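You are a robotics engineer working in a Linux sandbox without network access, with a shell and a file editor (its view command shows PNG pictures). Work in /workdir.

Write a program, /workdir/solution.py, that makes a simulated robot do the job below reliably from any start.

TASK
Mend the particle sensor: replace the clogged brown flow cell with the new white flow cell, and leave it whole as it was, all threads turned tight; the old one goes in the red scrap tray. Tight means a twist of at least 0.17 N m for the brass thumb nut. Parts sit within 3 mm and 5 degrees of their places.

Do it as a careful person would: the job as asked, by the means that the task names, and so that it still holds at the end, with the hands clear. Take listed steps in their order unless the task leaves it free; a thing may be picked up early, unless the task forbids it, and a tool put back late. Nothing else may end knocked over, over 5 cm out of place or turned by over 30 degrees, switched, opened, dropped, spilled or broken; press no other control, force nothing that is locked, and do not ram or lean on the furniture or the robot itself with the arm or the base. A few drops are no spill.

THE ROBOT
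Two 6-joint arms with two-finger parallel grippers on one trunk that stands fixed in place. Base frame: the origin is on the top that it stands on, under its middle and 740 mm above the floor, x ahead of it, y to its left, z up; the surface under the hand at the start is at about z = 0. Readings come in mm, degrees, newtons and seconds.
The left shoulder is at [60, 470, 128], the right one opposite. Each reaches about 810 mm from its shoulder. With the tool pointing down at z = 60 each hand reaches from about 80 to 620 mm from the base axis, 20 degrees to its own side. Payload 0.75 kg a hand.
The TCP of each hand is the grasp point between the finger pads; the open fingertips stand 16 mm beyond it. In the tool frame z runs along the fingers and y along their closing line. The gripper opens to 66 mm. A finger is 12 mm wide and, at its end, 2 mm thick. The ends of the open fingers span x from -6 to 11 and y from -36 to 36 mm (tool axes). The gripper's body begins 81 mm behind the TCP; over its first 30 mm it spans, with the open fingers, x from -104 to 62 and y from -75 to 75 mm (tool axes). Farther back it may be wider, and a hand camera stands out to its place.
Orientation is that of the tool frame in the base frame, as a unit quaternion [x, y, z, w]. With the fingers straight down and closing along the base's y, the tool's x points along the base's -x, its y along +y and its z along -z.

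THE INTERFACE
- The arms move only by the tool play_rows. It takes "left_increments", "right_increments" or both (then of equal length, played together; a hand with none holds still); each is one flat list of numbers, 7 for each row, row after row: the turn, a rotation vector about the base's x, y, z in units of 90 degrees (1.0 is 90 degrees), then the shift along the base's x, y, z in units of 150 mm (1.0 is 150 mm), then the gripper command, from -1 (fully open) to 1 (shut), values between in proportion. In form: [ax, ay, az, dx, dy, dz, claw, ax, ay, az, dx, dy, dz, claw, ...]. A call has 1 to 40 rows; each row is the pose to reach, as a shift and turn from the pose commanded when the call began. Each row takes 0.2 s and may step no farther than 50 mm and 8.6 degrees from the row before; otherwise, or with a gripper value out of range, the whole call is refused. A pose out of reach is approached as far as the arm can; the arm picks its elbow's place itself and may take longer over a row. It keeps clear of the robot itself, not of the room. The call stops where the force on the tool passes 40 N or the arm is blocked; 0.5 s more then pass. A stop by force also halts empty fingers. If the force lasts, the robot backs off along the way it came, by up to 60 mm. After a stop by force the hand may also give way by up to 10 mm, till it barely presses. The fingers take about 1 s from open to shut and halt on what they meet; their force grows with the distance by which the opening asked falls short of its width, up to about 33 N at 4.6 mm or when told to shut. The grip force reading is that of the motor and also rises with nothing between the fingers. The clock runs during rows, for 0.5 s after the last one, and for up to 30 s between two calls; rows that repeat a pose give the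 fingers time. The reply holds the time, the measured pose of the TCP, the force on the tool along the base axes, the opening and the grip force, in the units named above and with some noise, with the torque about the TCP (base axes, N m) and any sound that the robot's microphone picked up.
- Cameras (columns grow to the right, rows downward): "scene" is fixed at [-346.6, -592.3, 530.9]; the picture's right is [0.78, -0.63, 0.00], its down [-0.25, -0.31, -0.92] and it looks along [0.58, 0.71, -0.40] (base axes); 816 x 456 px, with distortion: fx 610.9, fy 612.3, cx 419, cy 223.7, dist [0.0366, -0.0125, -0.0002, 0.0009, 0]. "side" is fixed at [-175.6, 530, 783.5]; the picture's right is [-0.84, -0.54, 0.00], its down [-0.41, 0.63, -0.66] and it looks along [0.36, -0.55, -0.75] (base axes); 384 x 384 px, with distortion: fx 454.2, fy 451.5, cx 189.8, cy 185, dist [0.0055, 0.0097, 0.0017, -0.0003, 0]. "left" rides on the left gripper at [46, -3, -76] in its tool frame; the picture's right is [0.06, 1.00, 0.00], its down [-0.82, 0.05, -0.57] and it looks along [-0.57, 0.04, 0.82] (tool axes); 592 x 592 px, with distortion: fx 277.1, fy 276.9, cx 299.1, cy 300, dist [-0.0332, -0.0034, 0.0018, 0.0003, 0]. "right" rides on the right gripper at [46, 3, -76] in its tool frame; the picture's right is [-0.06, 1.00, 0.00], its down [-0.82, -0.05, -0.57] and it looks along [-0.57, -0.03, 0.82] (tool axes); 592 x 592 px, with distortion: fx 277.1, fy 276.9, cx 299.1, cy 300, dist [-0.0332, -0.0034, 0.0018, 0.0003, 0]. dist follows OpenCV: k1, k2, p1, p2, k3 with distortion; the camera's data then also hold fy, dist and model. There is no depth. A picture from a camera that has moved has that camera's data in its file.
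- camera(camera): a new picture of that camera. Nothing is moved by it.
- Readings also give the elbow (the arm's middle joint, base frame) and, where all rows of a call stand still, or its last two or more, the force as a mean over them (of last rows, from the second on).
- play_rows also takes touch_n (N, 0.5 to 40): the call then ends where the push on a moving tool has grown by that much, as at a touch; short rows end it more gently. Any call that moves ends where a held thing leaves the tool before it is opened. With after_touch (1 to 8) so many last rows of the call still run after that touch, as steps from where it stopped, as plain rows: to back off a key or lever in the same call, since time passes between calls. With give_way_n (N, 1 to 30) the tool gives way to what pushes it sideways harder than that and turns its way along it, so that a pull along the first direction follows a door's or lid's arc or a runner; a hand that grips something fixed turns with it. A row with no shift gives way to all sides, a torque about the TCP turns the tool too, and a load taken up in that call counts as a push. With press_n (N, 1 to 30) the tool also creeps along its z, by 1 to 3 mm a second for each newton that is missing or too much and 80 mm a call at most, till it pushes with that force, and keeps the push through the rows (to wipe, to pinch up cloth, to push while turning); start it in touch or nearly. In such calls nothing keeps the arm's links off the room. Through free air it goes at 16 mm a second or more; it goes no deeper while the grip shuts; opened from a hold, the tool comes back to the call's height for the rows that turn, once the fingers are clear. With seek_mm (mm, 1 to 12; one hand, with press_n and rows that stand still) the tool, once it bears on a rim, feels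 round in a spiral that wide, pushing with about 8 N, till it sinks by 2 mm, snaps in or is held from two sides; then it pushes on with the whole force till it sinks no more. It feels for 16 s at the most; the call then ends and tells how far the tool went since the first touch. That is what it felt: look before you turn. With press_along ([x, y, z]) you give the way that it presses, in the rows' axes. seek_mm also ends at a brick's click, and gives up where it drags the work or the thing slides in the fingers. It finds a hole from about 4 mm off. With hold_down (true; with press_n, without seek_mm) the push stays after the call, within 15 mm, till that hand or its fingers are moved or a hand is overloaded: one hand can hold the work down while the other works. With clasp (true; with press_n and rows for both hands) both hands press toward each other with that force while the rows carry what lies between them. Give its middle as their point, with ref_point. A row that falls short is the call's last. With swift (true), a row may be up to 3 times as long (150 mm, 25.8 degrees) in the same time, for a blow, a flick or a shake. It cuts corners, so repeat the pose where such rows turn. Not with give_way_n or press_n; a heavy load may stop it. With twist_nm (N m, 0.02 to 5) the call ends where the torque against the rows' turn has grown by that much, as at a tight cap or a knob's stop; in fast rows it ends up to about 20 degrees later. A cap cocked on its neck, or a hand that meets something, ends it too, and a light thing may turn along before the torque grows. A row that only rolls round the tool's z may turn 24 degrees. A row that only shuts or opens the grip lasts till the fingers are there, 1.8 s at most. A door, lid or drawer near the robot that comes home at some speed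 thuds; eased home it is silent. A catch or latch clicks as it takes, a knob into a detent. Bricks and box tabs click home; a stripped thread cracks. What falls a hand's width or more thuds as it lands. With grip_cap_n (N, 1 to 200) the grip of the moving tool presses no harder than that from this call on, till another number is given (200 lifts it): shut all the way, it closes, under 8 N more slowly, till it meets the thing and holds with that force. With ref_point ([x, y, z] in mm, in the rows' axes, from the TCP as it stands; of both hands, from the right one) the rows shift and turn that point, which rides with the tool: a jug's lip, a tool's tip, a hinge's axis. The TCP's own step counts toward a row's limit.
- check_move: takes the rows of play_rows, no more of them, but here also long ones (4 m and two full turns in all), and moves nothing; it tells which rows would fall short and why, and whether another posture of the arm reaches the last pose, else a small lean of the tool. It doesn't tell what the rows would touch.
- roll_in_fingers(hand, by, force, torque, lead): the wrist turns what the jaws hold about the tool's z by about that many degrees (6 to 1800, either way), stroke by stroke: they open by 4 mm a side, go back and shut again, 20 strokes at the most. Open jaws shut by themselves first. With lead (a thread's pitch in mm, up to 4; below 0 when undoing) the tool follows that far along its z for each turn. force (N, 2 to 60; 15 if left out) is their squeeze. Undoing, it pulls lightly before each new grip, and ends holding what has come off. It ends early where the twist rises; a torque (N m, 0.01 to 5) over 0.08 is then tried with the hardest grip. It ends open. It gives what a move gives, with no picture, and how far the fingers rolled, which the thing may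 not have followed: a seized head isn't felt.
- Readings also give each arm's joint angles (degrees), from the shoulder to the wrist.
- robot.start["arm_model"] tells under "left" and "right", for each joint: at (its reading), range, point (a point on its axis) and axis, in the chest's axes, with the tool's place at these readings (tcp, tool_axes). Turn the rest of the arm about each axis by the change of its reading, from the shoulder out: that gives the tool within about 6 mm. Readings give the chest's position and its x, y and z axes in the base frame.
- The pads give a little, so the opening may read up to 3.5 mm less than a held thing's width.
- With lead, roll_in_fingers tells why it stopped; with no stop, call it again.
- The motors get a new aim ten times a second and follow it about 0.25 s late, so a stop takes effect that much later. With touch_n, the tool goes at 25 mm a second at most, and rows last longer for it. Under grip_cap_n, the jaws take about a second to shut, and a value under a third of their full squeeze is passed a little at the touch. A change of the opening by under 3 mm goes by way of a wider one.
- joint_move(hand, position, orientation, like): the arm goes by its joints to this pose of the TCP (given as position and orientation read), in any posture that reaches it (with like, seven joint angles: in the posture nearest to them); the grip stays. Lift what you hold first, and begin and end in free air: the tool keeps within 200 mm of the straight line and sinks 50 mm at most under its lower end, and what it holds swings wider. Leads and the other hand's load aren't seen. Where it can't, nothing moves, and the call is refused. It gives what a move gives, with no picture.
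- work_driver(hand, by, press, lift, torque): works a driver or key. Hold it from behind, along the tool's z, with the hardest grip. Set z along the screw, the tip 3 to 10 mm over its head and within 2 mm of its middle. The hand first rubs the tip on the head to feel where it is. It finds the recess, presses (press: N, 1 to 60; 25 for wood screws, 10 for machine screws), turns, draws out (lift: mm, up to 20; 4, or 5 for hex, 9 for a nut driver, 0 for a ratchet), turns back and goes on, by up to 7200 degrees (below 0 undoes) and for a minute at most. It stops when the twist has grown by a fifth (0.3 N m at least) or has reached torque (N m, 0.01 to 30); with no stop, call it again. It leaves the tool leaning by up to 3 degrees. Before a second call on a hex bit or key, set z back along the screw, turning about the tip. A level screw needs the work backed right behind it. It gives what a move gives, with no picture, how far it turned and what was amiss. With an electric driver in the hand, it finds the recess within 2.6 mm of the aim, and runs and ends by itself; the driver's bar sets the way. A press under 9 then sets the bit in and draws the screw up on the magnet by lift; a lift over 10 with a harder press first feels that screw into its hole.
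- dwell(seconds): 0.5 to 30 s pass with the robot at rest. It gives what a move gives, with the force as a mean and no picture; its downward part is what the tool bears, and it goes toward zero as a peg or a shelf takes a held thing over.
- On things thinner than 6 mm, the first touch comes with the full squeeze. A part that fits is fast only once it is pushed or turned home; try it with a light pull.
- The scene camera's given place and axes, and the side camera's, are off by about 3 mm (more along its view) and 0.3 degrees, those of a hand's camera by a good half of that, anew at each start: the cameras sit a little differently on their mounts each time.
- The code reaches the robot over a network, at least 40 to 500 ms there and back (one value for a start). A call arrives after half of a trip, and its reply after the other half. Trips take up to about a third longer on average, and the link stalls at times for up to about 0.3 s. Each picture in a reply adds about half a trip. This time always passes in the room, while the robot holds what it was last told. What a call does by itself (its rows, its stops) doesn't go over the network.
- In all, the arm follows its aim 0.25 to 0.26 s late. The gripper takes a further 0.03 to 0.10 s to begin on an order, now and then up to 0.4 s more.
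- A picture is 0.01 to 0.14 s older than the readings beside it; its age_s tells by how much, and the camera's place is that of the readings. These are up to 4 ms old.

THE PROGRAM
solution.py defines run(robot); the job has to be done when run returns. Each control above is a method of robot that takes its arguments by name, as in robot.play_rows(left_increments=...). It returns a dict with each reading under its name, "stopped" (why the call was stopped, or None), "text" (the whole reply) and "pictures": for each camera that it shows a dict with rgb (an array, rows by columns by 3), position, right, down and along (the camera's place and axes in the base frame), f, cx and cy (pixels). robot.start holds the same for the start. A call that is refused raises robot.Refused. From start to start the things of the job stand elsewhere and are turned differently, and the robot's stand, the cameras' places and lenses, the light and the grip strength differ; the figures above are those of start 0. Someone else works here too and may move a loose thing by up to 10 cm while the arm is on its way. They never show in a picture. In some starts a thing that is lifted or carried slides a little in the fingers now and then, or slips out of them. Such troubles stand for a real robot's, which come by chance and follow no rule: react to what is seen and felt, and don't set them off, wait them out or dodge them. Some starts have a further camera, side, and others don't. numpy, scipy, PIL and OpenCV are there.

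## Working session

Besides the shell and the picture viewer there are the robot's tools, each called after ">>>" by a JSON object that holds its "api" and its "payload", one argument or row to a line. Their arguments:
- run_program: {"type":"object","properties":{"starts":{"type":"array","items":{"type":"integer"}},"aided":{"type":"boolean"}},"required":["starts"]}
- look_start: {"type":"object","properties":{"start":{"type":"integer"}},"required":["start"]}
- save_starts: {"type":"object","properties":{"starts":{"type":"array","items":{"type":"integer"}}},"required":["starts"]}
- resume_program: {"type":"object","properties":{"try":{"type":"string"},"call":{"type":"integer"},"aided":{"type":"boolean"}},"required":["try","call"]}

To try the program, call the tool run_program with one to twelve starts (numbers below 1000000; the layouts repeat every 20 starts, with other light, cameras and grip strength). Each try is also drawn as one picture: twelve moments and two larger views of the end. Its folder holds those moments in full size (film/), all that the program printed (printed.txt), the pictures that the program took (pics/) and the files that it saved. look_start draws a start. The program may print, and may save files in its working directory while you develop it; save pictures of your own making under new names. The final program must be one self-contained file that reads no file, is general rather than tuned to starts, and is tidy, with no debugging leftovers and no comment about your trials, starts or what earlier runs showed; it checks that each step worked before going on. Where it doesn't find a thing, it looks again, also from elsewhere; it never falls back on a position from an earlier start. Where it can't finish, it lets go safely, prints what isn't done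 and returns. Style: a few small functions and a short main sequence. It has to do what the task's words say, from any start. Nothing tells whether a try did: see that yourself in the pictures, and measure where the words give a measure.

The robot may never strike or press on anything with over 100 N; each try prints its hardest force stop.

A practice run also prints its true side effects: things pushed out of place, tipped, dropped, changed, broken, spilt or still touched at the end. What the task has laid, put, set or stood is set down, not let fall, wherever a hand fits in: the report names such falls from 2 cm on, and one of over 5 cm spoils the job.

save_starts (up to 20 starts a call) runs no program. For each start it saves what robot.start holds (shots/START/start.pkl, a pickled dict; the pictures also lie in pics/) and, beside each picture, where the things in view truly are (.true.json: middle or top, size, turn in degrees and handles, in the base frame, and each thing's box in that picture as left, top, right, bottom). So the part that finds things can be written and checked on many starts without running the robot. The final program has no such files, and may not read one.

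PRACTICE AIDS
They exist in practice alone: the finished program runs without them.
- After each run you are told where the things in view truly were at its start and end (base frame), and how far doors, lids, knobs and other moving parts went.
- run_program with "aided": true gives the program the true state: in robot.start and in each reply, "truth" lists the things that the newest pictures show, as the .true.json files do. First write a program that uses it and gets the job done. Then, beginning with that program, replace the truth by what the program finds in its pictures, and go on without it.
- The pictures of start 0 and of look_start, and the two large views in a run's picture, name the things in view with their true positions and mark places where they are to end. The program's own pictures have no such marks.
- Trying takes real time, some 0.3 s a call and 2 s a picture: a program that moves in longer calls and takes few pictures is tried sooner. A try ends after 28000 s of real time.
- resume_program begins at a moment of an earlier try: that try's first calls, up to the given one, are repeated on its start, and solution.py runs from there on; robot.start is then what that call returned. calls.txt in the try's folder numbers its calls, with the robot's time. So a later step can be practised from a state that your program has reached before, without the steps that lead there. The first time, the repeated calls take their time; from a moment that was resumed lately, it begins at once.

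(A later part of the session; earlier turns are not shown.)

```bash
        bench.travel(arm, up(part.pose @ hold, 50))
        if not bench.check(arm, part, pixels=30):
            bench.find(part)
        elif np.abs(gap_between(part.pose, expected)).max() < 12:
            arm.go(up(part.pose @ hold, 24), within=1.5)
            if bench.check(arm, part) and np.abs(gap_between(part.pose, expected)).max() < 15:
                break
    else:
        raise Trouble(f"the {part.name} isn't where the hand looks for it")
    if screwed:
        arm.go(part.seat @ hold, step=12)
        unscrew(arm, part)
    else:
        arm.go(on_bench(part.pose, part.pose[2, 3]) @ hold, step=12, within=1)
        arm.grip(0)
    if not holding(arm, part):
        raise Trouble(f"the fingers didn't get the {part.name}")
    arm.part, arm.hold, part.held = part, hold, inv(hold)
    arm.draw(part.entry + 8 if part.on_sensor() else 12)
    bench.regard(arm)
    return arm, goal


def let_go(bench, arm, part, pose):
    arm.relax()
    arm.part, part.pose = None, pose
    arm.grip(part.opening)
    arm.go(up(arm.tool(), 45), step=20)
    if not bench.check(arm, part):
        raise Trouble(f"the {part.name} doesn't stand where it was put")


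def set_down(bench, arm, part, goal):
    bench.travel(arm, up(goal, 40) @ inv(part.held))
    bench.regard(arm)
    arm.go(up(goal, 11) @ inv(part.held), step=15, within=2)
    if not lower(arm, 27):
        raise Trouble(f"nothing bears the {part.name}")
    T = arm.tool() @ part.held
    let_go(bench, arm, part, on_bench(T, T[2, 3]))


def scrap(bench, arm, part, goal):
    """Stand a part in the tray, wherever that is by the time the hand gets there."""
    for _ in range(4):
        before = bench.tray.pose
        bench.travel(arm, up(goal, CARRY - 4) @ inv(part.held))
        if not bench.detect(bench.tray, [bench.look(arm)], bench.area(before, 160)):
            bench.find(bench.tray)
        way = plan(bench, part, in_tray(bench, part), [(0, arm, arm.hold)])
        if way is None:
            break
        if np.hypot(*(bench.tray.pose - before)[:2, 3]) < 15:
            return set_down(bench, arm, part, moved(goal, (bench.tray.pose - before)[:3, 3]))
        goal = way[2]
    raise Trouble("the hand doesn't get over the scrap tray")


def engage(bench, arm, part, goal, depth):
    """Lead a part onto its guides and down to depth above its seat."""
    def height():
        return (arm.tool() @ part.held - goal)[2, 3] - depth

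    bench.travel(arm, up(goal, part.entry + 14) @ inv(part.held))
    for _ in range(4):
        for gap, within in ((6, 1.5), (2.5, 0.4)):
            bench.sight(arm, bench.regard(arm))
            arm.go(up(goal, part.entry + gap) @ inv(part.held), step=12, within=within)
        lower(arm, part.entry - depth + 10)
        if height() > 1.5:
            arm.seek()
        if height() < 1.5:
            return
        arm.draw(part.entry + 10 - depth - height())
    raise Trouble(f"the {part.name} doesn't go home")


def insert(bench, arm, part, goal):
    engage(bench, arm, part, goal, 0)
    let_go(bench, arm, part, goal)
    if np.abs(gap_between(part.pose, goal)).max() > 2.5:
        raise Trouble(f"the {part.name} doesn't sit right")


def fasten(bench, arm, nut, goal):
    goal = over_stud(arm, nut, 0, -WRIST + 8) @ inv(arm.hold)
    engage(bench, arm, nut, goal, NUT_TRAVEL)
    screw_on(arm, nut)
    arm.grip(nut.opening)
    let_go(bench, arm, nut, nut.seat)
    if nut.pose[2, 3] > nut.seat[2, 3] + 2.5:
        raise Trouble("the thumb nut isn't down")


def free_hands(bench):
    """Set down what is still held and bring the hands up."""
    for arm in bench.arms:
        part = arm.part
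        if part and holding(arm, part):
            arm.draw(max(0, CARRY + part.grip_height - arm.tool()[2, 3]))
            way = plan(bench, part, free_spots(bench, part), [(0, arm, arm.hold)])
            if way:
                set_down(bench, arm, part, way[2])
        elif arm.busy:
            if part:
                arm.part, part.pose = None, on_bench(arm.tool() @ part.held, 0)
            arm.settle()
            arm.grip(min(OPEN, arm.gap + 14))
            bench.withdraw(arm)
            if part:
                bench.find(part)


def move(bench, part, goals, put):
    """Bring a part to one of its goals, by way of the bench if no hold serves both ends; start over on trouble."""
    for _ in range(6):
        try:
            taken = pick(bench, part, goals)
            if taken:
                return put(bench, taken[0], part, taken[1])
            taken = pick(bench, part, free_spots)
            if taken is None:
                raise Trouble(f"no hand gets at the {part.name}")
            set_down(bench, taken[0], part, taken[1])
        except Trouble as trouble:
            print(f"{trouble}; trying again")
            free_hands(bench)
    raise Trouble(f"the {part.name} couldn't be moved")


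def run(robot):
    bench = Bench(robot)
    steps = [("take off", part, free_spots, set_down) for part in (*bench.nuts, bench.hood, bench.bar)]
    steps += [("scrap", bench.old, in_tray, scrap)]
    steps += [("put in", part, at_seat, insert) for part in (bench.new, bench.bar, bench.hood)]
    steps += [("tighten", nut, at_seat, fasten) for nut in bench.nuts]
    try:
        bench.survey()
        while steps:
            move(bench, *steps[0][1:])
            steps.pop(0)
        print("The sensor is mended.")
    except (Trouble, robot.Refused) as trouble:
        print(f"Stopped: {trouble}. Not done:", ", ".join(f"{verb} the {part.name}" for verb, part, *_ in steps))
    for arm in bench.arms:
        if arm.busy and not arm.part:
            bench.withdraw(arm)
EOF
python3 - <<'EOF'
s=open('/workdir/arm.py').read()
s=s.replace('''        self.take(start)
        self.aim = self.chain.pose(self.q)
''','''        self.part = self.hold = self.bench = None
        self.busy = False
        self.take(start)
        self.aim = self.chain.pose(self.q)
''')
s=s.replace('''    def sighted(self''','''    def effort(self, T):
        """What a pose costs the arm: little with the elbow bent and the wrist unwound, and inf at a joint's end."""
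        near = np.linalg.norm(T[:3, 3] - apply(self.base(), self.chain.points[1])) < 720
        q = self.readings_for(T) if near else None
        if q is None or self.chain.margin(q) < 4 or q[2] < 20 or abs(q[5]) > 160:
            return np.inf
        return max(0, 55 - q[2]) / 15 + abs(q[5]) / 400

    def sighted(self''')
s=s.replace('''            if self.reply["stopped"]:
                self.aim = self.chain.pose(self.q)
                return False
''','''            if self.reply["stopped"]:
                self.aim = self.chain.pose(self.q)
            if self.part and self.gap < self.part.width - 5:
                raise Trouble(f"the {self.part.name} slipped from the fingers")
            if self.reply["stopped"]:
                return False
''')
s=s.replace('''    def settle(self):''','''    def draw(self, mm):
        """Go straight up, in short steps so that a part that catches isn't wrenched."""
        start = self.tool()
        for rise in np.linspace(0, mm, int(mm / 7) + 2)[1:]:
            self.follow(self.path(moved(start, (0, 0, rise)), 35)[-1:], free=False)
            if start[2, 3] + rise - self.tool()[2, 3] > 9:
                self.relax()
                raise Trouble(f"the {self.hand} hand is held back")

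    def relax(self):
        """Stop pushing."""
        self.play([self.chain.pose(self.q + self.trail(self.q))] * 2)

    def seek(self):
        """Feel round for the hole that the held part rests beside."""
        lower = self.chain.pose(self.readings_for(moved(self.tool(), (0, 0, -10)), self.q))
        down = (lower - self.chain.pose(self.q))[:3, 3]
        self.relax()
        if self.play([self.aim] * 2, press_n=8, seek_mm=3, press_along=(down / np.linalg.norm(down)).tolist()):
            self.settle()

    def settle(self):''')
open('/workdir/arm.py','w').write(s)
s=open('/workdir/job.py').read()
s=s.replace("import copy\n","import copy\nimport itertools\n")
open('/workdir/job.py','w').write(s)
s=open('/workdir/things.py').read()
s=s.replace("        self.held = None\n","        self.held, self.strokes = None, 7\n")
open('/workdir/things.py','w').write(s)
EOF
cat > build.py <<'EOF'
"""python3 build.py [dev] : joins the modules into solution.py"""
import re,sys
body=[]
for m in ('vis','kin','arm','things','job'):
    body.append(re.sub(r'^(from|import) .*\n','',open(f'/workdir/{m}.py').read(),flags=re.M).strip('\n'))
head=open('/workdir/head.txt').read()
s=head+'\n\n'+'\n\n\n'.join(body)+'\n'
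if len(sys.argv)>1: s+='\n'+open('/workdir/trace.txt').read()
open('/workdir/solution.py','w').write(s)
compile(s,'solution.py','exec'); print(len(s.split('\n')),'lines')
EOF
cat > head.txt <<'EOF'
"""Replace the particle sensor's flow cell."""
import copy
import itertools

import cv2
import numpy as np
from scipy.optimize import least_squares
from scipy.spatial.transform import Rotation as Rot
EOF
cat > trace.txt <<'EOF'
# ---- development tracing ----
import sys, time, pickle, traceback, functools
np.set_printoptions(precision=1, suppress=True, linewidth=250)
class _D: depth=0; n=0; clock=0; bench=None; truth={}; S=None
class _Robot:
    def __init__(s,r): s.r=r; s.start=r.start; s.Refused=r.Refused
    def __getattr__(s,k):
        f=getattr(s.r,k)
        def g(**a):
            r=f(**a); _D.n+=1; _D.clock=r.get('clock',_D.clock); _D.last=r
            if r.get('heard') or r.get('stopped'): _log('!!',r.get('heard',''),(r.get('stopped') or '')[:110])
            for l in r.get('text','').split('\n'):
                if 'out of reach' in l or 'short' in l: _log('!!',l[:200])
            return r
        return g
def _log(*a): print(f'{_D.n:4d} {_D.clock:5.0f} '+' '*_D.depth+' '.join(_f(x) for x in a),file=_D.out)
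def _f(x):
    if isinstance(x,np.ndarray): return (str(gap_between(x,np.eye(4))) if x.shape==(4,4) and x[2,2]>0 else f'tool{x[:3,3]}y{heading(x):.0f}' if x.shape==(4,4) else str(x) if x.size<22 else '..').replace('  ',' ').replace('  ',' ').replace('[ ','[')
    if isinstance(x,Arm): return x.hand[0].upper()
    if isinstance(x,Thing): return x.name.split()[0]
    if isinstance(x,(float,np.floating)): return f'{x:.2f}'
    if isinstance(x,tuple): return '('+' '.join(_f(y) for y in x)+')'
    if isinstance(x,(Bench,View,list)): return ''
    return getattr(x,'__name__',str(x))
def _true(part):
    out=[]
    for t in _D.last.get('truth',[]):
        if part.name in t['name'] and 'centre' in t and _D.S is not None: out.append(f"T{(np.array(t['centre'][:2])-_D.S).tolist()}z{t['foot_top_z'][0]}y{t['yaw']+90}t{t['tilt']}".replace('.0',''))
    return ' '.join(out)
def _wrap(owner,name,before=None,after=None):
    f=owner[name] if isinstance(owner,dict) else getattr(owner,name)
    @functools.wraps(f)
    def g(*a,**k):
        if before: _log(name,*before(*a,**k)); _D.depth+=1
        try: r=f(*a,**k)
        except Trouble as e:
            if not hasattr(e,'told'): e.told=1; _log('TROUBLE in',name,str(e))
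            raise
        finally:
            if before: _D.depth-=1
        if after: _log(name+':',*after(r,*a,**k))
        return r
    owner.__setitem__(name,g) if isinstance(owner,dict) else setattr(owner,name,g)
_G=globals(); _F=lambda a:(np.array(a.reply[a.hand+'_ft_force']),)
_args=lambda *a,**k:a
for _n in ('set_down','scrap','insert','fasten','unscrew','screw_on','free_hands','let_go'): _wrap(_G,_n,_args)
def _checkpoint(bench,part,*a):
    for v in ():pass
    pickle.dump((_D.n,_D.S,_state(bench)),open(f'state{_D.n}.pkl','wb')); return (part,*a,'cpu',time.process_time())
def _state(b):
    return ([{k:v for k,v in a.__dict__.items() if k not in('robot','reply','chain','part')} for a in b.arms],[t.pose for t in b.things])
_wrap(_G,'move',_checkpoint)
_wrap(_G,'plan',after=lambda r,*a,**k:(r and (r[0],r[1],f'lean{np.degrees(np.arccos(-r[1][2,2])):.0f}',r[2]),))
_wrap(_G,'lower',after=lambda r,a,*x,**k:(r,a.tool()@a.part.held,*_F(a),_true(a.part)))
_wrap(_G,'comes_off',after=lambda r,a:(r,a.tool(),*_F(a)))
_wrap(_G,'tighten',after=lambda r,a,i:(r,i,a.wound(),twist(a)))
_wrap(_G,'regrip',after=lambda r,a,n,t,w:(float(t),a.tool(),a.gap))
_wrap(Arm,'seek',after=lambda r,a:(a.tool()@a.part.held,*_F(a),_true(a.part)))
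_wrap(Arm,'draw',after=lambda r,a,mm:(a.tool(),*_F(a)))
_wrap(Arm,'go',after=lambda r,a,T,**k:(a,T,'off',gap_between(a.tool(),T),k.get('within') or ''))
_wrap(Arm,'sighted',after=lambda r,a,v,T,c:(a,T))
_wrap(Bench,'spot_sensor',after=lambda r,b,a,v:(r,a.errors[15:]))
_wrap(Bench,'calibrate',after=lambda r,b,a:(a.errors,))
_wrap(Bench,'recognise',after=lambda r,b,v,p,*a,**k:(p,*r))
_wrap(Bench,'detect',after=lambda r,b,t,*a:(r,t,t.pose,_true(t)))
_wrap(Bench,'check',after=lambda r,b,a,p,**k:(r,p,p.pose,_D.share,_true(p)))
_wrap(Bench,'regard',after=lambda r,b,a:(gap_between(a.part.held@a.hold,np.eye(4)),a.part.pose,np.array(_D.shares[-4:])*100,a.gap,_true(a.part)))
_wrap(Bench,'sight',after=lambda r,b,a,v,**k:(_D.share,))
_wrap(Bench,'survey',after=lambda r,b:(b.leaflet.pose,b.tray.pose,b.new.pose))
_wrap(Bench,'find',_args)
_fit=fit_pose; _D.shares=[]
def fit_pose(*a,**k):
    r=_fit(*a,**k); _D.share=r[1]; _D.shares.append(r[1]); return r
_look=Arm.look
def _lk(a):
    v=_look(a); _D.views.append((_D.n,a.hand,v.q,v.T.copy(),a.eye(),a.gap)); return v
Arm.look=_lk; _D.views=[]
_run=run
def run(robot):
    _D.out=open('log.txt','w',1); _D.last=robot.start
    for t in robot.start.get('truth',[]):
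        if 'hood' in t['name']: _D.S=np.array(t['centre'][:2])
    try: _run(_Robot(robot))
    except BaseException: traceback.print_exc(file=_D.out); raise
    finally: _log('END cpu',time.process_time()); pickle.dump(_D.views,open('looks.pkl','wb'))
EOF
python3 build.py dev
cat > t9.py <<'EOF'
from sv import *
from job import *
import time
class Rb: Refused=Exception
for i in OK:
    V,P,arms,S=survey(i)
    r=Rb(); r.start=pickle.load(open(f'shots/{i}/start.pkl','rb')); b=Bench(r); out=[]; t0=time.time()
    for a in b.arms:
        W=[v for v in V if v.hand==a.hand]; t=bench_tint(W[0])
        for v in W: v.bench=t; a.place_view(v)
        ok=[k for k,v in enumerate(W[:3]) if not a.sightings and b.spot_sensor(a,v)]
        out.append((ok,(a.errors[15:17]-S[:2]).round().tolist()))
        a.__dict__.update({k:v for k,v in arms[a.hand].__dict__.items()})
        b.things.append(Thing("arm", ARM_FOOT, pose=a.base() @ frame((60, a.side * 470, 0))))
    b.things.append(Thing("mast", MAST, pose=a.base())); b.sensor.shape=OPENED
    for v in V: arms[v.hand].place_view(v)
    t1=time.time(); sv=[v for v in V if v.tag=='survey']
    b.leaflet.pose=next(scan(b.leaflet,sv,b.others(b.leaflet),b.area()),None)
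    if 'sensor leaflet' in P: out.append(gap_between(b.leaflet.pose,P['sensor leaflet']@frame((-96.5,0,0)))[[0,1,5]].round().tolist())
    out.append(b.detect(b.tray,sv,b.area()) and gap_between(b.tray.pose,P['red scrap tray'])[[0,1,5]].round().tolist())
    out.append(b.detect(b.new,V,b.area()) and gap_between(b.new.pose,P['white flow cell'])[[0,1,2,5]].round().tolist())
    t2=time.time()
    print(i,str(out).replace('.0,',',').replace('.0]',']'))
    if b.new.pose is None: continue
    o=[]
    for p,g in [(p,free_spots) for p in (*b.nuts,b.hood,b.bar)]+[(b.old,in_tray)]+[(p,at_seat) for p in (b.new,b.bar,b.hood,*b.nuts)]:
        w=plan(b,p,g(b,p))
        if w is None: o.append(p.name[:4]+' NONE'); continue
        a,h,T=w; p.pose=T; o.append(f"{p.name[:4]} {a.hand[0]}{heading(h):.0f}/{np.degrees(np.arccos(-h[2,2])):.0f}"+(f"({T[0,3]+S[0]:.0f},{T[1,3]+S[1]:.0f},{heading(T):.0f})" if g is free_spots else ''))
    print('    ',S[:2],' '.join(o),np.diff([t0,t1,t2,time.time()]).round(1))
EOF
python3 t9.py
```

```text
1314 lines
1 [([0], [30, 7]), ([0], [1, -4]), [6, 4, -2], [-1, 3, 6], [-0, 0, -0, -179]]
     [ 195. -100.] thum r90/0(59,-225,-0) thum l-45/0(134,135,-0) hood r90/0(284,-360,-0) keep r-90/0(299,-150,-0) brow l-90/20 whit r-90/20 keep r-90/0 hood r90/0 thum r90/0 thum l-45/0 [3.7 7.  9.4]
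3 [([0], [-15, -3]), ([0], [5, -7]), [3, 6, -1], [-4, 0, -2], [-0, 0, -0, 179]]
     [ 295. -100.] thum r45/0(196,-268,90) thum r90/0(181,-28,0) hood r90/0(302,-358,0) keep r90/0(121,-268,0) brow l-90/20 whit r-90/20 keep r90/0 hood r90/0 thum r45/0 thum r90/0 [ 4.2  7.1 13.4]
4 [([0], [-1, 38]), ([0], [-2, -10]), [-1, 53, 0], [5, -4, 0], [-1, -0, 0, -179]]
     [145. -50.] thum r90/0(159,-242,-90) thum l-90/0(144,133,90) hood r90/0(249,-302,-0) keep l-90/0(9,193,-0) brow l-90/0 whit r90/0 keep l-90/0 hood r90/0 thum r90/0 thum l-90/0 [4.4 6.4 8.1]
6 [([0], [-7, -9]), ([0], [-8, -24]), [4, 66, -8], [1, -4, 176], [0, -1, -2, -1]]
     [145.   0.] thum r90/0(147,-301,-0) thum l-90/0(166,223,-0) hood l-90/0(256,328,-0) keep r90/0(-3,-270,45) brow l-90/0 whit r-90/0 keep r90/0 hood l-90/0 thum r90/0 thum l-90/0 [5.5 6.3 4.9]
7 [([0], [-13, -5]), ([0], [-15, 3]), [-5, 2, 0], [2, 7, -177], [-1, -0, -0, -0]]
     [245.  50.] thum r45/0(286,-177,1) thum l-45/0(131,196,-89) hood l-90/0(41,195,1) keep r90/0(360,-131,1) brow l-90/0 whit r-90/20 keep r90/0 hood l-90/0 thum r45/0 thum l-45/0 [4.5 5.2 9.5]
8 [([0], [-18, -4]), ([0], [2, 5]), [5, -8, 2], [-1, 8, 0], [1, 1, -2, 1]]
     [195.   0.] thum r90/0(192,-193,-89) thum l-45/0(249,183,91) hood r90/0(57,-209,1) keep l-90/0(310,94,1) brow l-90/0 whit r90/0 keep l-90/0 hood r90/0 thum r90/0 thum l-45/0 [3.5 6.4 5.6]
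9 [([0], [1, 4]), ([], [-145, -50]), [4, -2, 1], [3, 2, 178], [1, -0, -1, 0]]
     [145.  50.] thum r90/0(115,-199,-1) thum l-90/0(150,236,89) hood l-90/0(14,193,-1) keep r90/0(40,-198,-1) brow l-90/0 whit r-90/0 keep r90/0 hood l-90/0 thum r90/0 thum l-90/0 [10.4  5.7  7.8]
10 [([0], [-11, -1]), ([0], [9, -5]), [-11, 63, -8], [-3, 4, 4], [-0, 0, -1, 180]]
     [ 145. -100.] thum r45/0(234,-284,0) thum l-90/0(263,91,-90) hood r90/0(9,-195,0) keep r90/0(129,-285,90) brow l-90/20 whit r-90/0 keep r90/0 hood r90/0 thum r45/0 thum l-90/0 [ 3.5  5.9 10.1]
13 [([1], [-8, 20]), ([0], [-6, -46]), [-6, 3, 2], [1, 3, 175], [-0, 0, -1, -180]]
     [145.  50.] thum r45/0(224,-133,0) thum l-90/0(148,242,90) hood l-90/0(13,196,0) keep l-90/0(254,47,0) brow l-90/0 whit r-90/0 keep l-90/0 hood l-90/0 thum r45/0 thum l-90/0 [8.  5.6 4.5]
16 [([0], [-23, -0]), ([0], [7, 8]), [2, -1, 0], [0, -8, 175], [1, -0, -1, 180]]
     [145. -50.] thum r45/0(229,-228,-1) thum l-45/0(219,132,89) hood r90/0(258,-379,-1) keep r90/0(5,-196,-1) brow l-90/0 whit r90/0 keep r90/0 hood r90/0 thum r45/0 thum l-45/0 [4.4 6.6 5.6]
19 [([0], [-9, 11]), ([0], [2, -7]), [6, 5, -2], [2, 6, -5], [0, -1, -1, -180]]
     [ 195. -100.] thum r90/0(197,-289,-91) thum l-90/0(201,86,89) hood r90/0(63,-197,-1) keep r90/0(317,-245,-1) brow l-90/20 whit r-90/0 keep r90/0 hood r90/0 thum r90/0 thum l-90/0 [3.  5.9 6.8]
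```

```bash
cd /workdir && ls && wc -l head.txt vis.py kin.py arm.py things.py job.py trace.txt build.py && cat head.txt && cat vis.py
```

```text
__pycache__
arm.py
build.py
dev.py
exp0.py
head.txt
job.py
kin.py
mont.py
old
pics
runs
shots
solution.py
start0
sv.py
t1.py
t2.py
t3.py
t4.py
t5.py
t6.py
t7.py
t8.py
t9.py
things.py
trace.txt
v
vis.py
xp.py
    8 head.txt
  257 vis.py
   74 kin.py
  227 arm.py
  142 things.py
  524 job.py
   85 trace.txt
   10 build.py
 1327 total
"""Replace the particle sensor's flow cell."""
import copy
import itertools

import cv2
import numpy as np
from scipy.optimize import least_squares
from scipy.spatial.transform import Rotation as Rot
import numpy as np
import cv2
from scipy.spatial.transform import Rotation as Rot


def frame(p=(0, 0, 0), turn=(0, 0, 0)):
    """4x4 pose from a position (mm) and a rotation vector (degrees)."""
    T = np.eye(4)
    T[:3, :3] = Rot.from_rotvec(turn, degrees=True).as_matrix()
    T[:3, 3] = p
    return T


def inv(T):
    U = np.eye(4)
    U[:3, :3] = T[:3, :3].T
    U[:3, 3] = -U[:3, :3] @ T[:3, 3]
    return U


def apply(T, X):
    return np.asarray(X, float) @ T[:3, :3].T + T[:3, 3]


def nudged(T, d):
    """T shifted by d[:3] and turned by d[3:] about its own origin, in the outer axes."""
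    U = frame(T[:3, 3] + d[:3], d[3:])
    U[:3, :3] = U[:3, :3] @ T[:3, :3]
    return U


def moved(T, shift):
    return frame(shift) @ T


def gap_between(A, B):
    """The nudge that takes pose B to pose A."""
    return np.r_[A[:3, 3] - B[:3, 3], Rot.from_matrix(A[:3, :3] @ B[:3, :3].T).as_rotvec(degrees=True)]


def lattice(*axes):
    return np.stack(np.meshgrid(*axes, indexing="ij"), -1).reshape(-1, len(axes)).astype(float)


class Box:
    def __init__(self, x, y, z, weight=1.0):
        self.lo, self.hi = np.array([x, y, z], float).T
        self.weight = weight

    def edges(self, eye, step):
        """Points, directions and weights of the edges that face the eye."""
        out, ends = [], (self.lo, self.hi)
        for a in range(3):
            b, c = (a + 1) % 3, (a + 2) % 3
            for i in (0, 1):
                for j in (0, 1):
                    over = [(eye[b] - ends[i][b]) * (2 * i - 1), (eye[c] - ends[j][c]) * (2 * j - 1)]
                    if max(over) <= 0:
                        continue
                    n = max(2, int((self.hi[a] - self.lo[a]) / step))
                    P = np.zeros((n, 3))
                    P[:, a] = np.linspace(self.lo[a], self.hi[a], 2 * n + 1)[1::2]
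                    P[:, b], P[:, c] = ends[i][b], ends[j][c]
                    far2 = ((P - eye) ** 2).sum(1)
                    widths = [over[0] * (self.hi[c] - self.lo[c]) / far2, over[1] * (self.hi[b] - self.lo[b]) / far2]
                    thin = np.zeros(n, bool)
                    for w in widths:
                        thin |= (w > 0) & (w < 0.011)
                    crease = min(over) > 0
                    w = np.where(thin, 0.0 if crease else 0.4, 0.6 if crease else 1.0)
                    out.append(np.c_[P, np.tile(np.eye(3)[a], (n, 1)), w * self.weight])
        return np.vstack(out) if out else np.zeros((0, 7))

    def hides(self, eye, X):
        D = X - eye
        D[np.abs(D) < 1e-9] = 1e-9
        t0, t1 = (self.lo + 0.15 - eye) / D, (self.hi - 0.15 - eye) / D
        near, far = np.minimum(t0, t1).max(1), np.maximum(t0, t1).min(1)
        return (near < far) & (near < 1) & (far > 0)


class Rod:
    """Upright cylinder; of no height, it is a ring drawn on a surface."""

    def __init__(self, x, y, radius, z, weight=1.0):
        self.c, self.r, self.z, self.weight = np.array([x, y], float), radius, z, weight
        self.lo, self.hi = np.r_[self.c - radius, z[0]], np.r_[self.c + radius, z[1]]

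    def edges(self, eye, step):
        n = max(12, int(2 * np.pi * self.r / step))
        a = np.arange(n) * 2 * np.pi / n
        u = np.c_[np.cos(a), np.sin(a)]
        ring, along = self.c + self.r * u, np.c_[-u[:, 1], u[:, 0], np.zeros(n)]
        front = ((eye[:2] - ring) * u).sum(1) > 0
        z0, z1 = self.z
        top, foot = (z1, z0) if eye[2] > z1 else (z0, z1)
        out = [np.c_[ring, np.full(n, top), along, np.full(n, self.weight)]]
        d = eye[:2] - self.c
        if z1 > z0 and np.hypot(*d) > self.r:
            out.append(np.c_[ring, np.full(n, foot), along, np.full(n, 0.5 * self.weight)][front])
            zs = np.arange(z0 + step / 2, z1, step)
            for side in (-1, 1):
                b = np.arctan2(d[1], d[0]) + side * np.arccos(self.r / np.hypot(*d))
                p = self.c + self.r * np.array([np.cos(b), np.sin(b)])
                out.append(np.c_[np.tile(p, (len(zs), 1)), zs, np.tile([0, 0, 1, self.weight], (len(zs), 1))])
        return np.vstack(out)

    def hides(self, eye, X):
        if self.z[1] <= self.z[0]:
            return np.zeros(len(X), bool)
        D = X - eye
        D[np.abs(D) < 1e-9] = 1e-9
        t0, t1 = (self.z[0] + 0.15 - eye[2]) / D[:, 2], (self.z[1] - 0.15 - eye[2]) / D[:, 2]
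        near, far = np.clip(np.minimum(t0, t1), 0, 1), np.clip(np.maximum(t0, t1), 0, 1)
        o = eye[:2] - self.c
        t = np.clip(-(D[:, :2] @ o) / (D[:, :2] ** 2).sum(1), near, far)
        return (near < far) & (np.linalg.norm(o + t[:, None] * D[:, :2], axis=1) < self.r - 0.15)


class View:
    """A picture with its camera's pose and the pixels that the fingers leave free."""

    def __init__(self, pic):
        self.rgb = np.asarray(pic["rgb"])
        self.img = cv2.GaussianBlur(self.rgb.astype(np.float32) ** 2 / 255, (0, 0), 0.6)
        self.f = np.array([pic["f"], pic.get("fy", pic["f"])], float)
        self.c = np.array([pic["cx"], pic["cy"]], float)
        self.dist = np.array(pic.get("dist", np.zeros(5)), float)
        self.T = frame(pic["position"])
        self.T[:3, :3] = Rot.from_matrix(np.array([pic["right"], pic["down"], pic["along"]]).T).as_matrix()
        self.free = np.ones(self.rgb.shape[:2], np.uint8)

    def project(self, X):
        Y = (np.atleast_2d(X) - self.T[:3, 3]) @ self.T[:3, :3]
        x, y = (Y[:, :2] / np.maximum(Y[:, 2:], 1e-3)).T
        k1, k2, p1, p2, k3 = self.dist
        r2 = np.minimum(x * x + y * y, 3.5)
        g = 1 + r2 * (k1 + r2 * (k2 + r2 * k3))
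        xy = np.clip(x * y, -2, 2)
        uv = np.c_[x * g + 2 * p1 * xy + p2 * (r2 + 2 * np.minimum(x * x, r2)),
                   y * g + 2 * p2 * xy + p1 * (r2 + 2 * np.minimum(y * y, r2))]
        return np.clip(uv * self.f + self.c, -5e3, 5e3)

    def rays(self, uv):
        K = np.array([[self.f[0], 0, self.c[0]], [0, self.f[1], self.c[1]], [0, 0, 1]])
        n = cv2.undistortPoints(np.array(uv, float).reshape(-1, 1, 2), K, self.dist).reshape(-1, 2)
        return np.c_[n, np.ones(len(n))] @ self.T[:3, :3].T

    def on_level(self, uv, z):
        d = self.rays(uv)
        return self.T[:3, 3] + d * ((z - self.T[2, 3]) / d[:, 2])[:, None]

    def sees(self, uv, margin=3):
        h, w = self.free.shape
        ok = (uv >= margin).all(1) & (uv[:, 0] < w - 1 - margin) & (uv[:, 1] < h - 1 - margin)
        ok[ok] = self.free[np.rint(uv[ok, 1]).astype(int), np.rint(uv[ok, 0]).astype(int)] > 0
        return ok

    def sample(self, uv):
        uv = np.asarray(uv, np.float32)
        return cv2.remap(self.img, uv[..., 0], uv[..., 1], cv2.INTER_CUBIC, borderMode=cv2.BORDER_REPLICATE)


def visible_edges(view, shape, T, others=(), pixels=4.0):
    """Edge samples (point, direction, weight; in the shape's frame) that the view can see."""
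    eye = apply(inv(T), view.T[:3, 3])
    step = pixels * np.linalg.norm(eye - np.clip(eye, [-30, -30, 0], [30, 30, 60])) / view.f[0]
    E = np.vstack([s.edges(eye, step) for s in shape])
    E = E[(E[:, 6] > 0) & view.sees(view.project(apply(T, E[:, :3])))]
    for solids, U in [(shape, T), *others]:
        back = inv(U)
        for s in solids:
            E = E[~s.hides(apply(back, view.T[:3, 3]), apply(back @ T, E[:, :3]))]
    return E


def edge_pixels(view, E, T):
    """Where the samples fall in the picture, and the normals of their edges there."""
    uv = view.project(apply(T, E[:, :3]))
    t = view.project(apply(T, E[:, :3] + 0.2 * E[:, 3:6])) - uv
    t /= np.linalg.norm(t, axis=1, keepdims=True) + 1e-9
    return uv, np.c_[-t[:, 1], t[:, 0]]


def find_edges(view, uv, normal, reach, least=5.0):
    """For each sample, the offset along its normal of the likeliest colour step, and its strength."""
    s = np.arange(-reach - 1.5, reach + 1.6, 0.5)
    along = np.c_[normal[:, 1], -normal[:, 0]]
    line = uv[:, None] + s[None, :, None] * normal[:, None]
    profile = sum(view.sample(line + k * along[:, None]) for k in (-1.2, 0, 1.2)) / 3
    g = np.linalg.norm(profile[:, 2:] - profile[:, :-2], axis=2)
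    s = s[2:-2]
    a, b, c = g[:, :-2], g[:, 1:-1], g[:, 2:]
    score = np.where((b >= a) & (b > c) & (b > least), np.sqrt(b) * np.exp(-0.7 * (s / reach) ** 2), 0)
    i, k = np.arange(len(uv)), score.argmax(1)
    a, b, c = a[i, k], b[i, k], c[i, k]
    return s[k] + 0.25 * (a - c) / np.minimum(a - 2 * b + c, -1e-6), np.where(score[i, k] > 0, b, 0)


def fit_pose(view, shape, T, spread, others=(), reaches=(6, 4, 2.5, 2), prior=None):
    """Lay the shape's edges on the picture's, from pose T on. spread: doubt about the prior (6 sigmas or a
    covariance). Gives the pose, the share of edges found, and the covariance."""
    spread = np.asarray(spread, float)
    firm = np.linalg.inv(np.diag(spread ** 2) if spread.ndim == 1 else spread)
    prior = T if prior is None else prior
    for reach in reaches:
        E = visible_edges(view, shape, T, others)
        if len(E) < 12:
            return T, 0.0, np.linalg.inv(firm)
        uv, normal = edge_pixels(view, E, T)
        off, strength = find_edges(view, uv, normal, reach)
        goal = uv + off[:, None] * normal
        trust = E[:, 6] * np.minimum(strength / 25, 1)
        J = np.stack([((view.project(apply(nudged(T, 0.01 * d), E[:, :3])) - uv) * normal).sum(1) / 0.01
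                      for d in np.eye(6)], 1)
        for width in np.linspace(0.5 * reach, 0.25 * reach, 5):
            miss = ((goal - view.project(apply(T, E[:, :3]))) * normal).sum(1)
            w = trust / (1 + (miss / width) ** 2) ** 2
            H = J.T @ (J * w[:, None]) + firm
            T = nudged(T, np.linalg.solve(H, J.T @ (w * miss) + firm @ gap_between(prior, T)))
    found = (strength > 0) & (np.abs(miss) < 1.0)
    return T, float(E[found, 6].sum() / E[:, 6].sum()), np.linalg.inv(H)


def edge_maps(view):
    """How strong an edge lies near each pixel, for eight directions of its normal."""
    if not hasattr(view, "maps"):
        gx, gy = (cv2.Sobel(view.img, cv2.CV_32F, i, 1 - i, scale=1 / 8) for i in (1, 0))
        xx, xy, yy = (gx * gx).sum(2), (gx * gy).sum(2), (gy * gy).sum(2)
        size, angle = np.sqrt(xx + yy), 0.5 * np.arctan2(2 * xy, xx - yy)
        size = np.clip((size - 3) / 12, 0, 1) * view.free
        view.maps = np.stack([cv2.GaussianBlur(size * np.cos(angle - k * np.pi / 8) ** 16, (0, 0), 1.3)
                              for k in range(8)])
    return view.maps


def search_pose(view, shape, guesses, pixels, others=(), keep=4):
    """The best poses among the guesses, each slid across the picture by up to so many pixels."""
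    maps, found = edge_maps(view), []
    h, w = maps.shape[1:]
    slide = np.arange(-pixels, pixels + 1, 2)
    for T in guesses:
        E = visible_edges(view, shape, T, others, pixels=7)
        if len(E) < 8:
            continue
        uv, normal = edge_pixels(view, E, T)
        k = np.rint(np.arctan2(normal[:, 1], normal[:, 0]) * 8 / np.pi).astype(int) % 8
        u, v = (np.clip(np.rint(uv[:, i, None]).astype(int) + slide, 0, n - 1) for i, n in ((0, w), (1, h)))
        score = np.tensordot(E[:, 6], maps[k[:, None, None], v[:, :, None], u[:, None, :]], 1) / E[:, 6].sum()
        j, i = np.unravel_index(score.argmax(), score.shape)
        found.append((score[j, i], T, uv.mean(0), np.array([slide[i], slide[j]])))
    poses = []
    for _, T, middle, shift in sorted(found, key=lambda f: -f[0])[:keep]:
        a, b = (d / np.linalg.norm(d) for d in view.rays([middle, middle + shift]))
        swing = frame(view.T[:3, 3], np.degrees(np.cross(a, b))) @ frame(-view.T[:3, 3])
        poses.append(swing @ T)
    return poses
```

```bash
cd /workdir && cat kin.py arm.py
```

```text
from vis import *
USED = [0, 1, 3, 4, 5, 6]


class Chain:
    """Kinematics of one arm, from the model that the robot hands over."""

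    def __init__(self, model, chest):
        self.at = np.array(model["at"])[USED]
        self.points = np.array(model["point"])[USED] + chest
        self.axes = np.array(model["axis"])[USED]
        self.axes /= np.linalg.norm(self.axes, axis=1, keepdims=True)
        self.limits = np.array(model["range"])[USED]
        self.home = frame(np.array(model["tcp"]) + chest)
        self.home[:3, :3] = Rot.from_matrix(np.array(model["tool_axes"]).T).as_matrix()
        self.spin = np.sign(self.axes[5] @ self.home[:3, 2])

    def solve(self, q):
        """Tool pose, Jacobian (per degree) and joint places at the angles q."""
        turns = Rot.from_rotvec(self.axes * (q - self.at)[:, None], degrees=True).as_matrix()
        T, axes, points = np.eye(4), np.zeros((6, 3)), np.zeros((6, 3))
        for i in range(6):
            axes[i], points[i] = T[:3, :3] @ self.axes[i], apply(T, self.points[i])
            step = np.eye(4)
            step[:3, :3], step[:3, 3] = turns[i], self.points[i] - turns[i] @ self.points[i]
            T = T @ step
        T = T @ self.home
        return T, np.r_[np.radians(np.cross(axes, T[:3, 3] - points).T), axes.T], points

    def pose(self, q):
        return self.solve(q)[0]

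    def angles(self, T, q):
        """Joint angles in the posture of q that give the pose T, or None."""
        x = self.pose(q)[:3, :3].T @ T[:3, 0]
        q = q + np.r_[np.zeros(5), self.spin * np.degrees(np.arctan2(x[1], x[0]))]
        for _ in range(25):
            now, J, _ = self.solve(q)
            miss = gap_between(T, now)
            if np.abs(miss).max() < 0.01:
                return np.r_[q[:5], (q[5] + 180) % 360 - 180]
            step = np.linalg.solve(J.T @ J + 1e-4 * np.eye(6), J.T @ miss)
            q = q + step / max(1, np.abs(step).max() / 20)
        return None

    def margin(self, q):
        """Degrees left to the nearest end of a joint's range."""
        return min((q - self.limits[:, 0]).min(), (self.limits[:, 1] - q).min())

    def load(self, q):
        """Gravity's pull on each joint, in N m, for rough link masses."""
        T, J, points = self.solve(q)
        weights = [(1, (points[1] + points[2]) / 2, 0.8), (2, (points[2] + points[4]) / 2, 0.7),
                   (5, apply(T, [-10, 0, -115]), 0.75)]
        out = np.zeros(6)
        for last, place, kg in weights:
            arm = np.cross(place - points[:last + 1], [0, 0, -9.81e-3 * kg])
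            out[:last + 1] += (arm * J[3:, :last + 1].T).sum(1)
        return out


def read_pose(reply, hand):
    T = frame(reply[hand + "_position"])
    T[:3, :3] = Rot.from_quat(reply[hand + "_orientation"]).as_matrix()
    return T


def read_angles(chain, reply, hand):
    """The joint readings, sharpened by the finer reading of the tool's place."""
    q = np.array(reply[hand + "_joint angles"], float)[USED]
    T, J, _ = chain.solve(q)
    w = 1 / np.array([0.1] * 3 + [0.06] * 3) ** 2
    return q + np.linalg.solve(J.T @ (J * w[:, None]) + np.eye(6) / 0.04 ** 2,
                               J.T @ (w * gap_between(read_pose(reply, hand), T)))
from kin import *
from scipy.optimize import least_squares

OPEN = 66.0
FINGER = np.array([(6.6, 0, 18.6), (6.6, 2, 18.9), (19.6, 19.75, -36), (30, 19.75, -50.8), (30, 80, -50.8),
                   (-23.5, 80, -66.7), (-23.5, 9, -66.7), (-31, 8, -51), (-3.5, 0, 18.5)])


class Trouble(Exception):
    """A step didn't work out."""


def downward(p, yaw=0.0, lean=0.0):
    """Tool pose with the fingers down; at yaw 0 they close along y and the camera looks toward x.
    With a lean, the fingers point toward where the camera looks."""
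    return frame(p, (0, 0, yaw)) @ frame(turn=(0, 180 - lean, 0))


def heading(T):
    """The yaw of a tool or a thing."""
    return np.degrees(np.arctan2(-T[0, 1], T[1, 1]))


class Arm:
    """One arm, steered by true poses in the sensor's frame.

    Its errors are learnt from pictures of the sensor: six joint offsets, three joints' sag under load,
    the camera's seat on the hand, and the sensor's pose in the base frame."""

    DOUBT = np.r_[[2.5] * 6, 0.1, 0.3, 0.1, [1.7] * 3, [0.25] * 3, 60, 60, 0.5, 0.05, 0.05, 5.0]

    def __init__(self, robot, hand):
        start = robot.start
        self.robot, self.hand, self.side = robot, hand, 1 if hand == "left" else -1
        self.chain = Chain(start["arm_model"][hand], np.array(start["chest position"]))
        self.mount = inv(self.chain.home) @ View(start["pictures"][hand]).T
        self.usual = 0.2 * np.eye(21)[7]
        self.errors = self.usual.copy()
        self.sightings, self.lag, self.opening = [], np.zeros((2, 6)), OPEN
        self.part = self.hold = self.bench = None
        self.busy = False
        self.take(start)
        self.aim = self.chain.pose(self.q)

    def take(self, reply):
        self.reply = reply
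        self.q = read_angles(self.chain, reply, self.hand)
        self.gap = reply[self.hand + "_finger_gap"]

    def base(self, errors=None):
        """The base frame, as seen from the sensor."""
        errors = self.errors if errors is None else errors
        return inv(frame(errors[15:18], errors[18:]))

    def bend(self, load, errors):
        d = errors[:6].copy()
        d[[1, 2, 4]] += errors[6:9] * load[[1, 2, 4]]
        return d

    def tool(self, q=None):
        """Where the tool truly is at these joint readings."""
        q = self.q if q is None else q
        return self.base() @ self.chain.pose(q + self.bend(self.chain.load(q), self.errors))

    def eye(self):
        """The camera's pose in the tool's frame."""
        return nudged(self.mount, self.errors[9:15])

    def readings_for(self, T, q=None):
        """The joint readings at which the tool truly has this pose, or None if it is out of reach."""
        true = self.chain.angles(inv(self.base()) @ T, self.chain.at if q is None else q)
        if true is None:
            return None
        q = true - self.bend(self.chain.load(true - self.errors[:6]), self.errors)
        return q if min(self.chain.margin(q), self.chain.margin(true)) > 0 else None

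    def effort(self, T):
        """What a pose costs the arm: little with the elbow bent and the wrist unwound, and inf at a joint's end."""
        near = np.linalg.norm(T[:3, 3] - apply(self.base(), self.chain.points[1])) < 720
        q = self.readings_for(T) if near else None
        if q is None or self.chain.margin(q) < 4 or q[2] < 20 or abs(q[5]) > 160:
            return np.inf
        return max(0, 55 - q[2]) / 15 + abs(q[5]) / 400

    def sighted(self, view, T, cov):
        """Learn from a picture in which the sensor seemed to lie at T."""
        view.T = inv(T) @ view.T
        lever = np.eye(6)
        lever[:3, 3:] = -np.radians(np.cross(np.eye(3), (view.T @ inv(self.eye()))[:3, 3]))
        cov = lever @ cov @ lever.T + np.diag([0.3] * 3 + [0.07] * 3) ** 2
        self.sightings.append((view.q, self.chain.load(view.q), view.T, np.linalg.inv(np.linalg.cholesky(cov))))

        def misses(errors):
            base, unmount = self.base(errors), inv(nudged(self.mount, errors[9:15]))
            return np.concatenate([(errors - self.usual) / self.DOUBT] + [
                weight @ gap_between(camera @ unmount, base @ self.chain.pose(q + self.bend(load, errors)))
                for q, load, camera, weight in self.sightings])
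        self.errors = least_squares(misses, self.errors, loss="soft_l1", f_scale=2, x_scale=self.DOUBT,
                                    max_nfev=12 if len(self.sightings) < 7 else 3).x

    def look(self):
        view = View(self.robot.camera(camera=self.hand)["pictures"][self.hand])
        view.q = self.q = self.chain.angles(view.T @ inv(self.mount), self.q)
        self.place_view(view)
        for side in (-1, 1):
            corners = (FINGER + [0, self.gap / 2, 0]) * [1, side, 1]
            outline = np.vstack([np.linspace(a, b, 8) for a, b in zip(corners, np.roll(corners, -1, 0))])
            uv = np.rint(view.project(apply(self.tool(), outline))).astype(np.int32)
            cv2.fillPoly(view.free, [uv], 0)
            cv2.polylines(view.free, [uv], True, 0, 9)
        return view

    def place_view(self, view):
        view.T = self.tool(view.q) @ self.eye()
        return view

    def trail(self, q, way=0):
        """How far each joint's command has to lead it to move it that way (-1, 1) or to leave it at rest (0)."""
        load = abs(self.chain.load(q)[1])
        middle = np.array([0, -0.17 * load, -0.5, 0, 0, 0]) + self.lag[0]
        return middle + way * (np.array([0.2, 0.14 * load, 0.33, 0.13, 0.17, 0.17]) + self.lag[1])

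    def play(self, aims, **options):
        """Command these poses, one for each row. False if the call was stopped."""
        for first in range(0, len(aims), 40):
            rows = []
            for T in aims[first:first + 40]:
                d = gap_between(T, self.aim)
                rows += [*d[3:] / 90, *d[:3] / 150, 1 - 2 * self.opening / OPEN]
            self.take(self.robot.play_rows(**{self.hand + "_increments": [float(r) for r in rows]}, **options))
            self.aim = T
            if self.reply["stopped"]:
                self.aim = self.chain.pose(self.q)
            if self.part and self.gap < self.part.width - 5:
                raise Trouble(f"the {self.part.name} slipped from the fingers")
            if self.reply["stopped"]:
                return False
        return True

    def path(self, goal, step):
        """Joint readings along the straight way to a pose, eased at both ends."""
        end, here = self.readings_for(goal, self.q), self.tool()[:3, 3]
        if end is None:
            raise Trouble(f"the {self.hand} arm can't reach {goal[:3, 3].round()}")
        coarse = [self.chain.pose(q) for q in np.linspace(self.q, end, 7)]
        turn = 6 * max(np.linalg.norm(gap_between(A, B)[3:]) for A, B in zip(coarse, coarse[1:]))
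        n = int(np.ceil(1.57 * max(np.linalg.norm(goal[:3, 3] - here) / step, turn / min(7.5, step), 0.1)))
        out = []
        for t in (1 - np.cos(np.linspace(0, np.pi, n + 1)[1:])) / 2:
            q = self.q + t * (end - self.q)
            T = self.tool(q)
            T[:3, 3] = here + t * (goal[:3, 3] - here)
            straight = self.readings_for(T, q)
            out.append(q if straight is None else straight)
        return out

    def follow(self, path, free=True, least=0.03, **options):
        """Lead the joints along a path. In free air, learn from where they end and take the strain off."""
        at, way, aims = self.q, np.zeros(6), [self.aim]
        for q in path:
            moves = np.abs(q - at) > least
            way, at = np.where(moves, np.sign(q - at), way), np.where(moves, q, at)
            d = gap_between(self.chain.pose(at + self.trail(q, way)), aims[-1])
            n = int(max(np.linalg.norm(d[:3]) / 48, np.linalg.norm(d[3:]) / 8.3)) + 1
            aims += [nudged(aims[-1], d * (k + 1) / n) for k in range(n)]
        done = self.play(aims[1:] + aims[-1:] * 3 + [self.chain.pose(at + self.trail(at))] * free, **options)
        if done and free and np.abs(at - self.q).max() < 1.5:
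            short = np.clip(at - self.q, -0.4, 0.4) * np.abs(way)
            self.lag += [0.45 * short, 0.35 * short * way]
            self.lag[1] = np.clip(self.lag[1], -0.1, 0.3)
        return done

    def off(self, goal):
        return np.abs(gap_between(goal, self.tool()) * [1, 1, 0.4, 1, 1, 1.5]).max()

    def go(self, goal, step=35.0, within=None):
        """Move through free air; with within, go on correcting till that near (mm, degrees)."""
        path = self.path(goal, step)
        done = self.follow(path)
        for _ in range(6 if within else 0):
            if not done or self.off(goal) < within:
                break
            done = self.follow(path[-1:], least=np.array([0.04, 0.15, 0.06, 0.08, 0.08, 0.12]))
        if not done or self.off(goal) > 10:
            raise Trouble(f"the {self.hand} arm didn't get to {goal[:3, 3].round()}: {self.reply['stopped']}")

    def draw(self, mm):
        """Go straight up, in short steps so that a part that catches isn't wrenched."""
        start = self.tool()
        for rise in np.linspace(0, mm, int(mm / 7) + 2)[1:]:
            self.follow(self.path(moved(start, (0, 0, rise)), 35)[-1:], free=False)
            if start[2, 3] + rise - self.tool()[2, 3] > 9:
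                self.relax()
                raise Trouble(f"the {self.hand} hand is held back")

    def relax(self):
        """Stop pushing."""
        self.play([self.chain.pose(self.q + self.trail(self.q))] * 2)

    def seek(self):
        """Feel round for the hole that the held part rests beside."""
        lower = self.chain.pose(self.readings_for(moved(self.tool(), (0, 0, -10)), self.q))
        down = (lower - self.chain.pose(self.q))[:3, 3]
        self.relax()
        if self.play([self.aim] * 2, press_n=8, seek_mm=3, press_along=(down / np.linalg.norm(down)).tolist()):
            self.settle()

    def settle(self):
        """Command the present pose afresh."""
        self.lag[0] = 0
        self.aim = self.chain.pose(self.q + self.trail(self.q))
        self.take(self.robot.joint_move(hand=self.hand, position=self.aim[:3, 3].tolist(),
                                        orientation=Rot.from_matrix(self.aim[:3, :3]).as_quat().tolist(),
                                        like=np.insert(self.q, 2, 0).tolist()))

    def grip(self, opening):
        self.opening = opening
        self.play([self.aim] * 2)

    def wound(self):
        """The wrist's angle, clockwise as seen from behind the fingers."""
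        return self.q[5] * self.chain.spin

    def roll(self, degrees, step=23.5, **options):
        n = int(abs(degrees) / step) + 1
        aims = [self.aim @ frame(turn=(0, 0, degrees * k / n)) for k in range(1, n + 1)]
        return self.play(aims + aims[-1:], **options)
```

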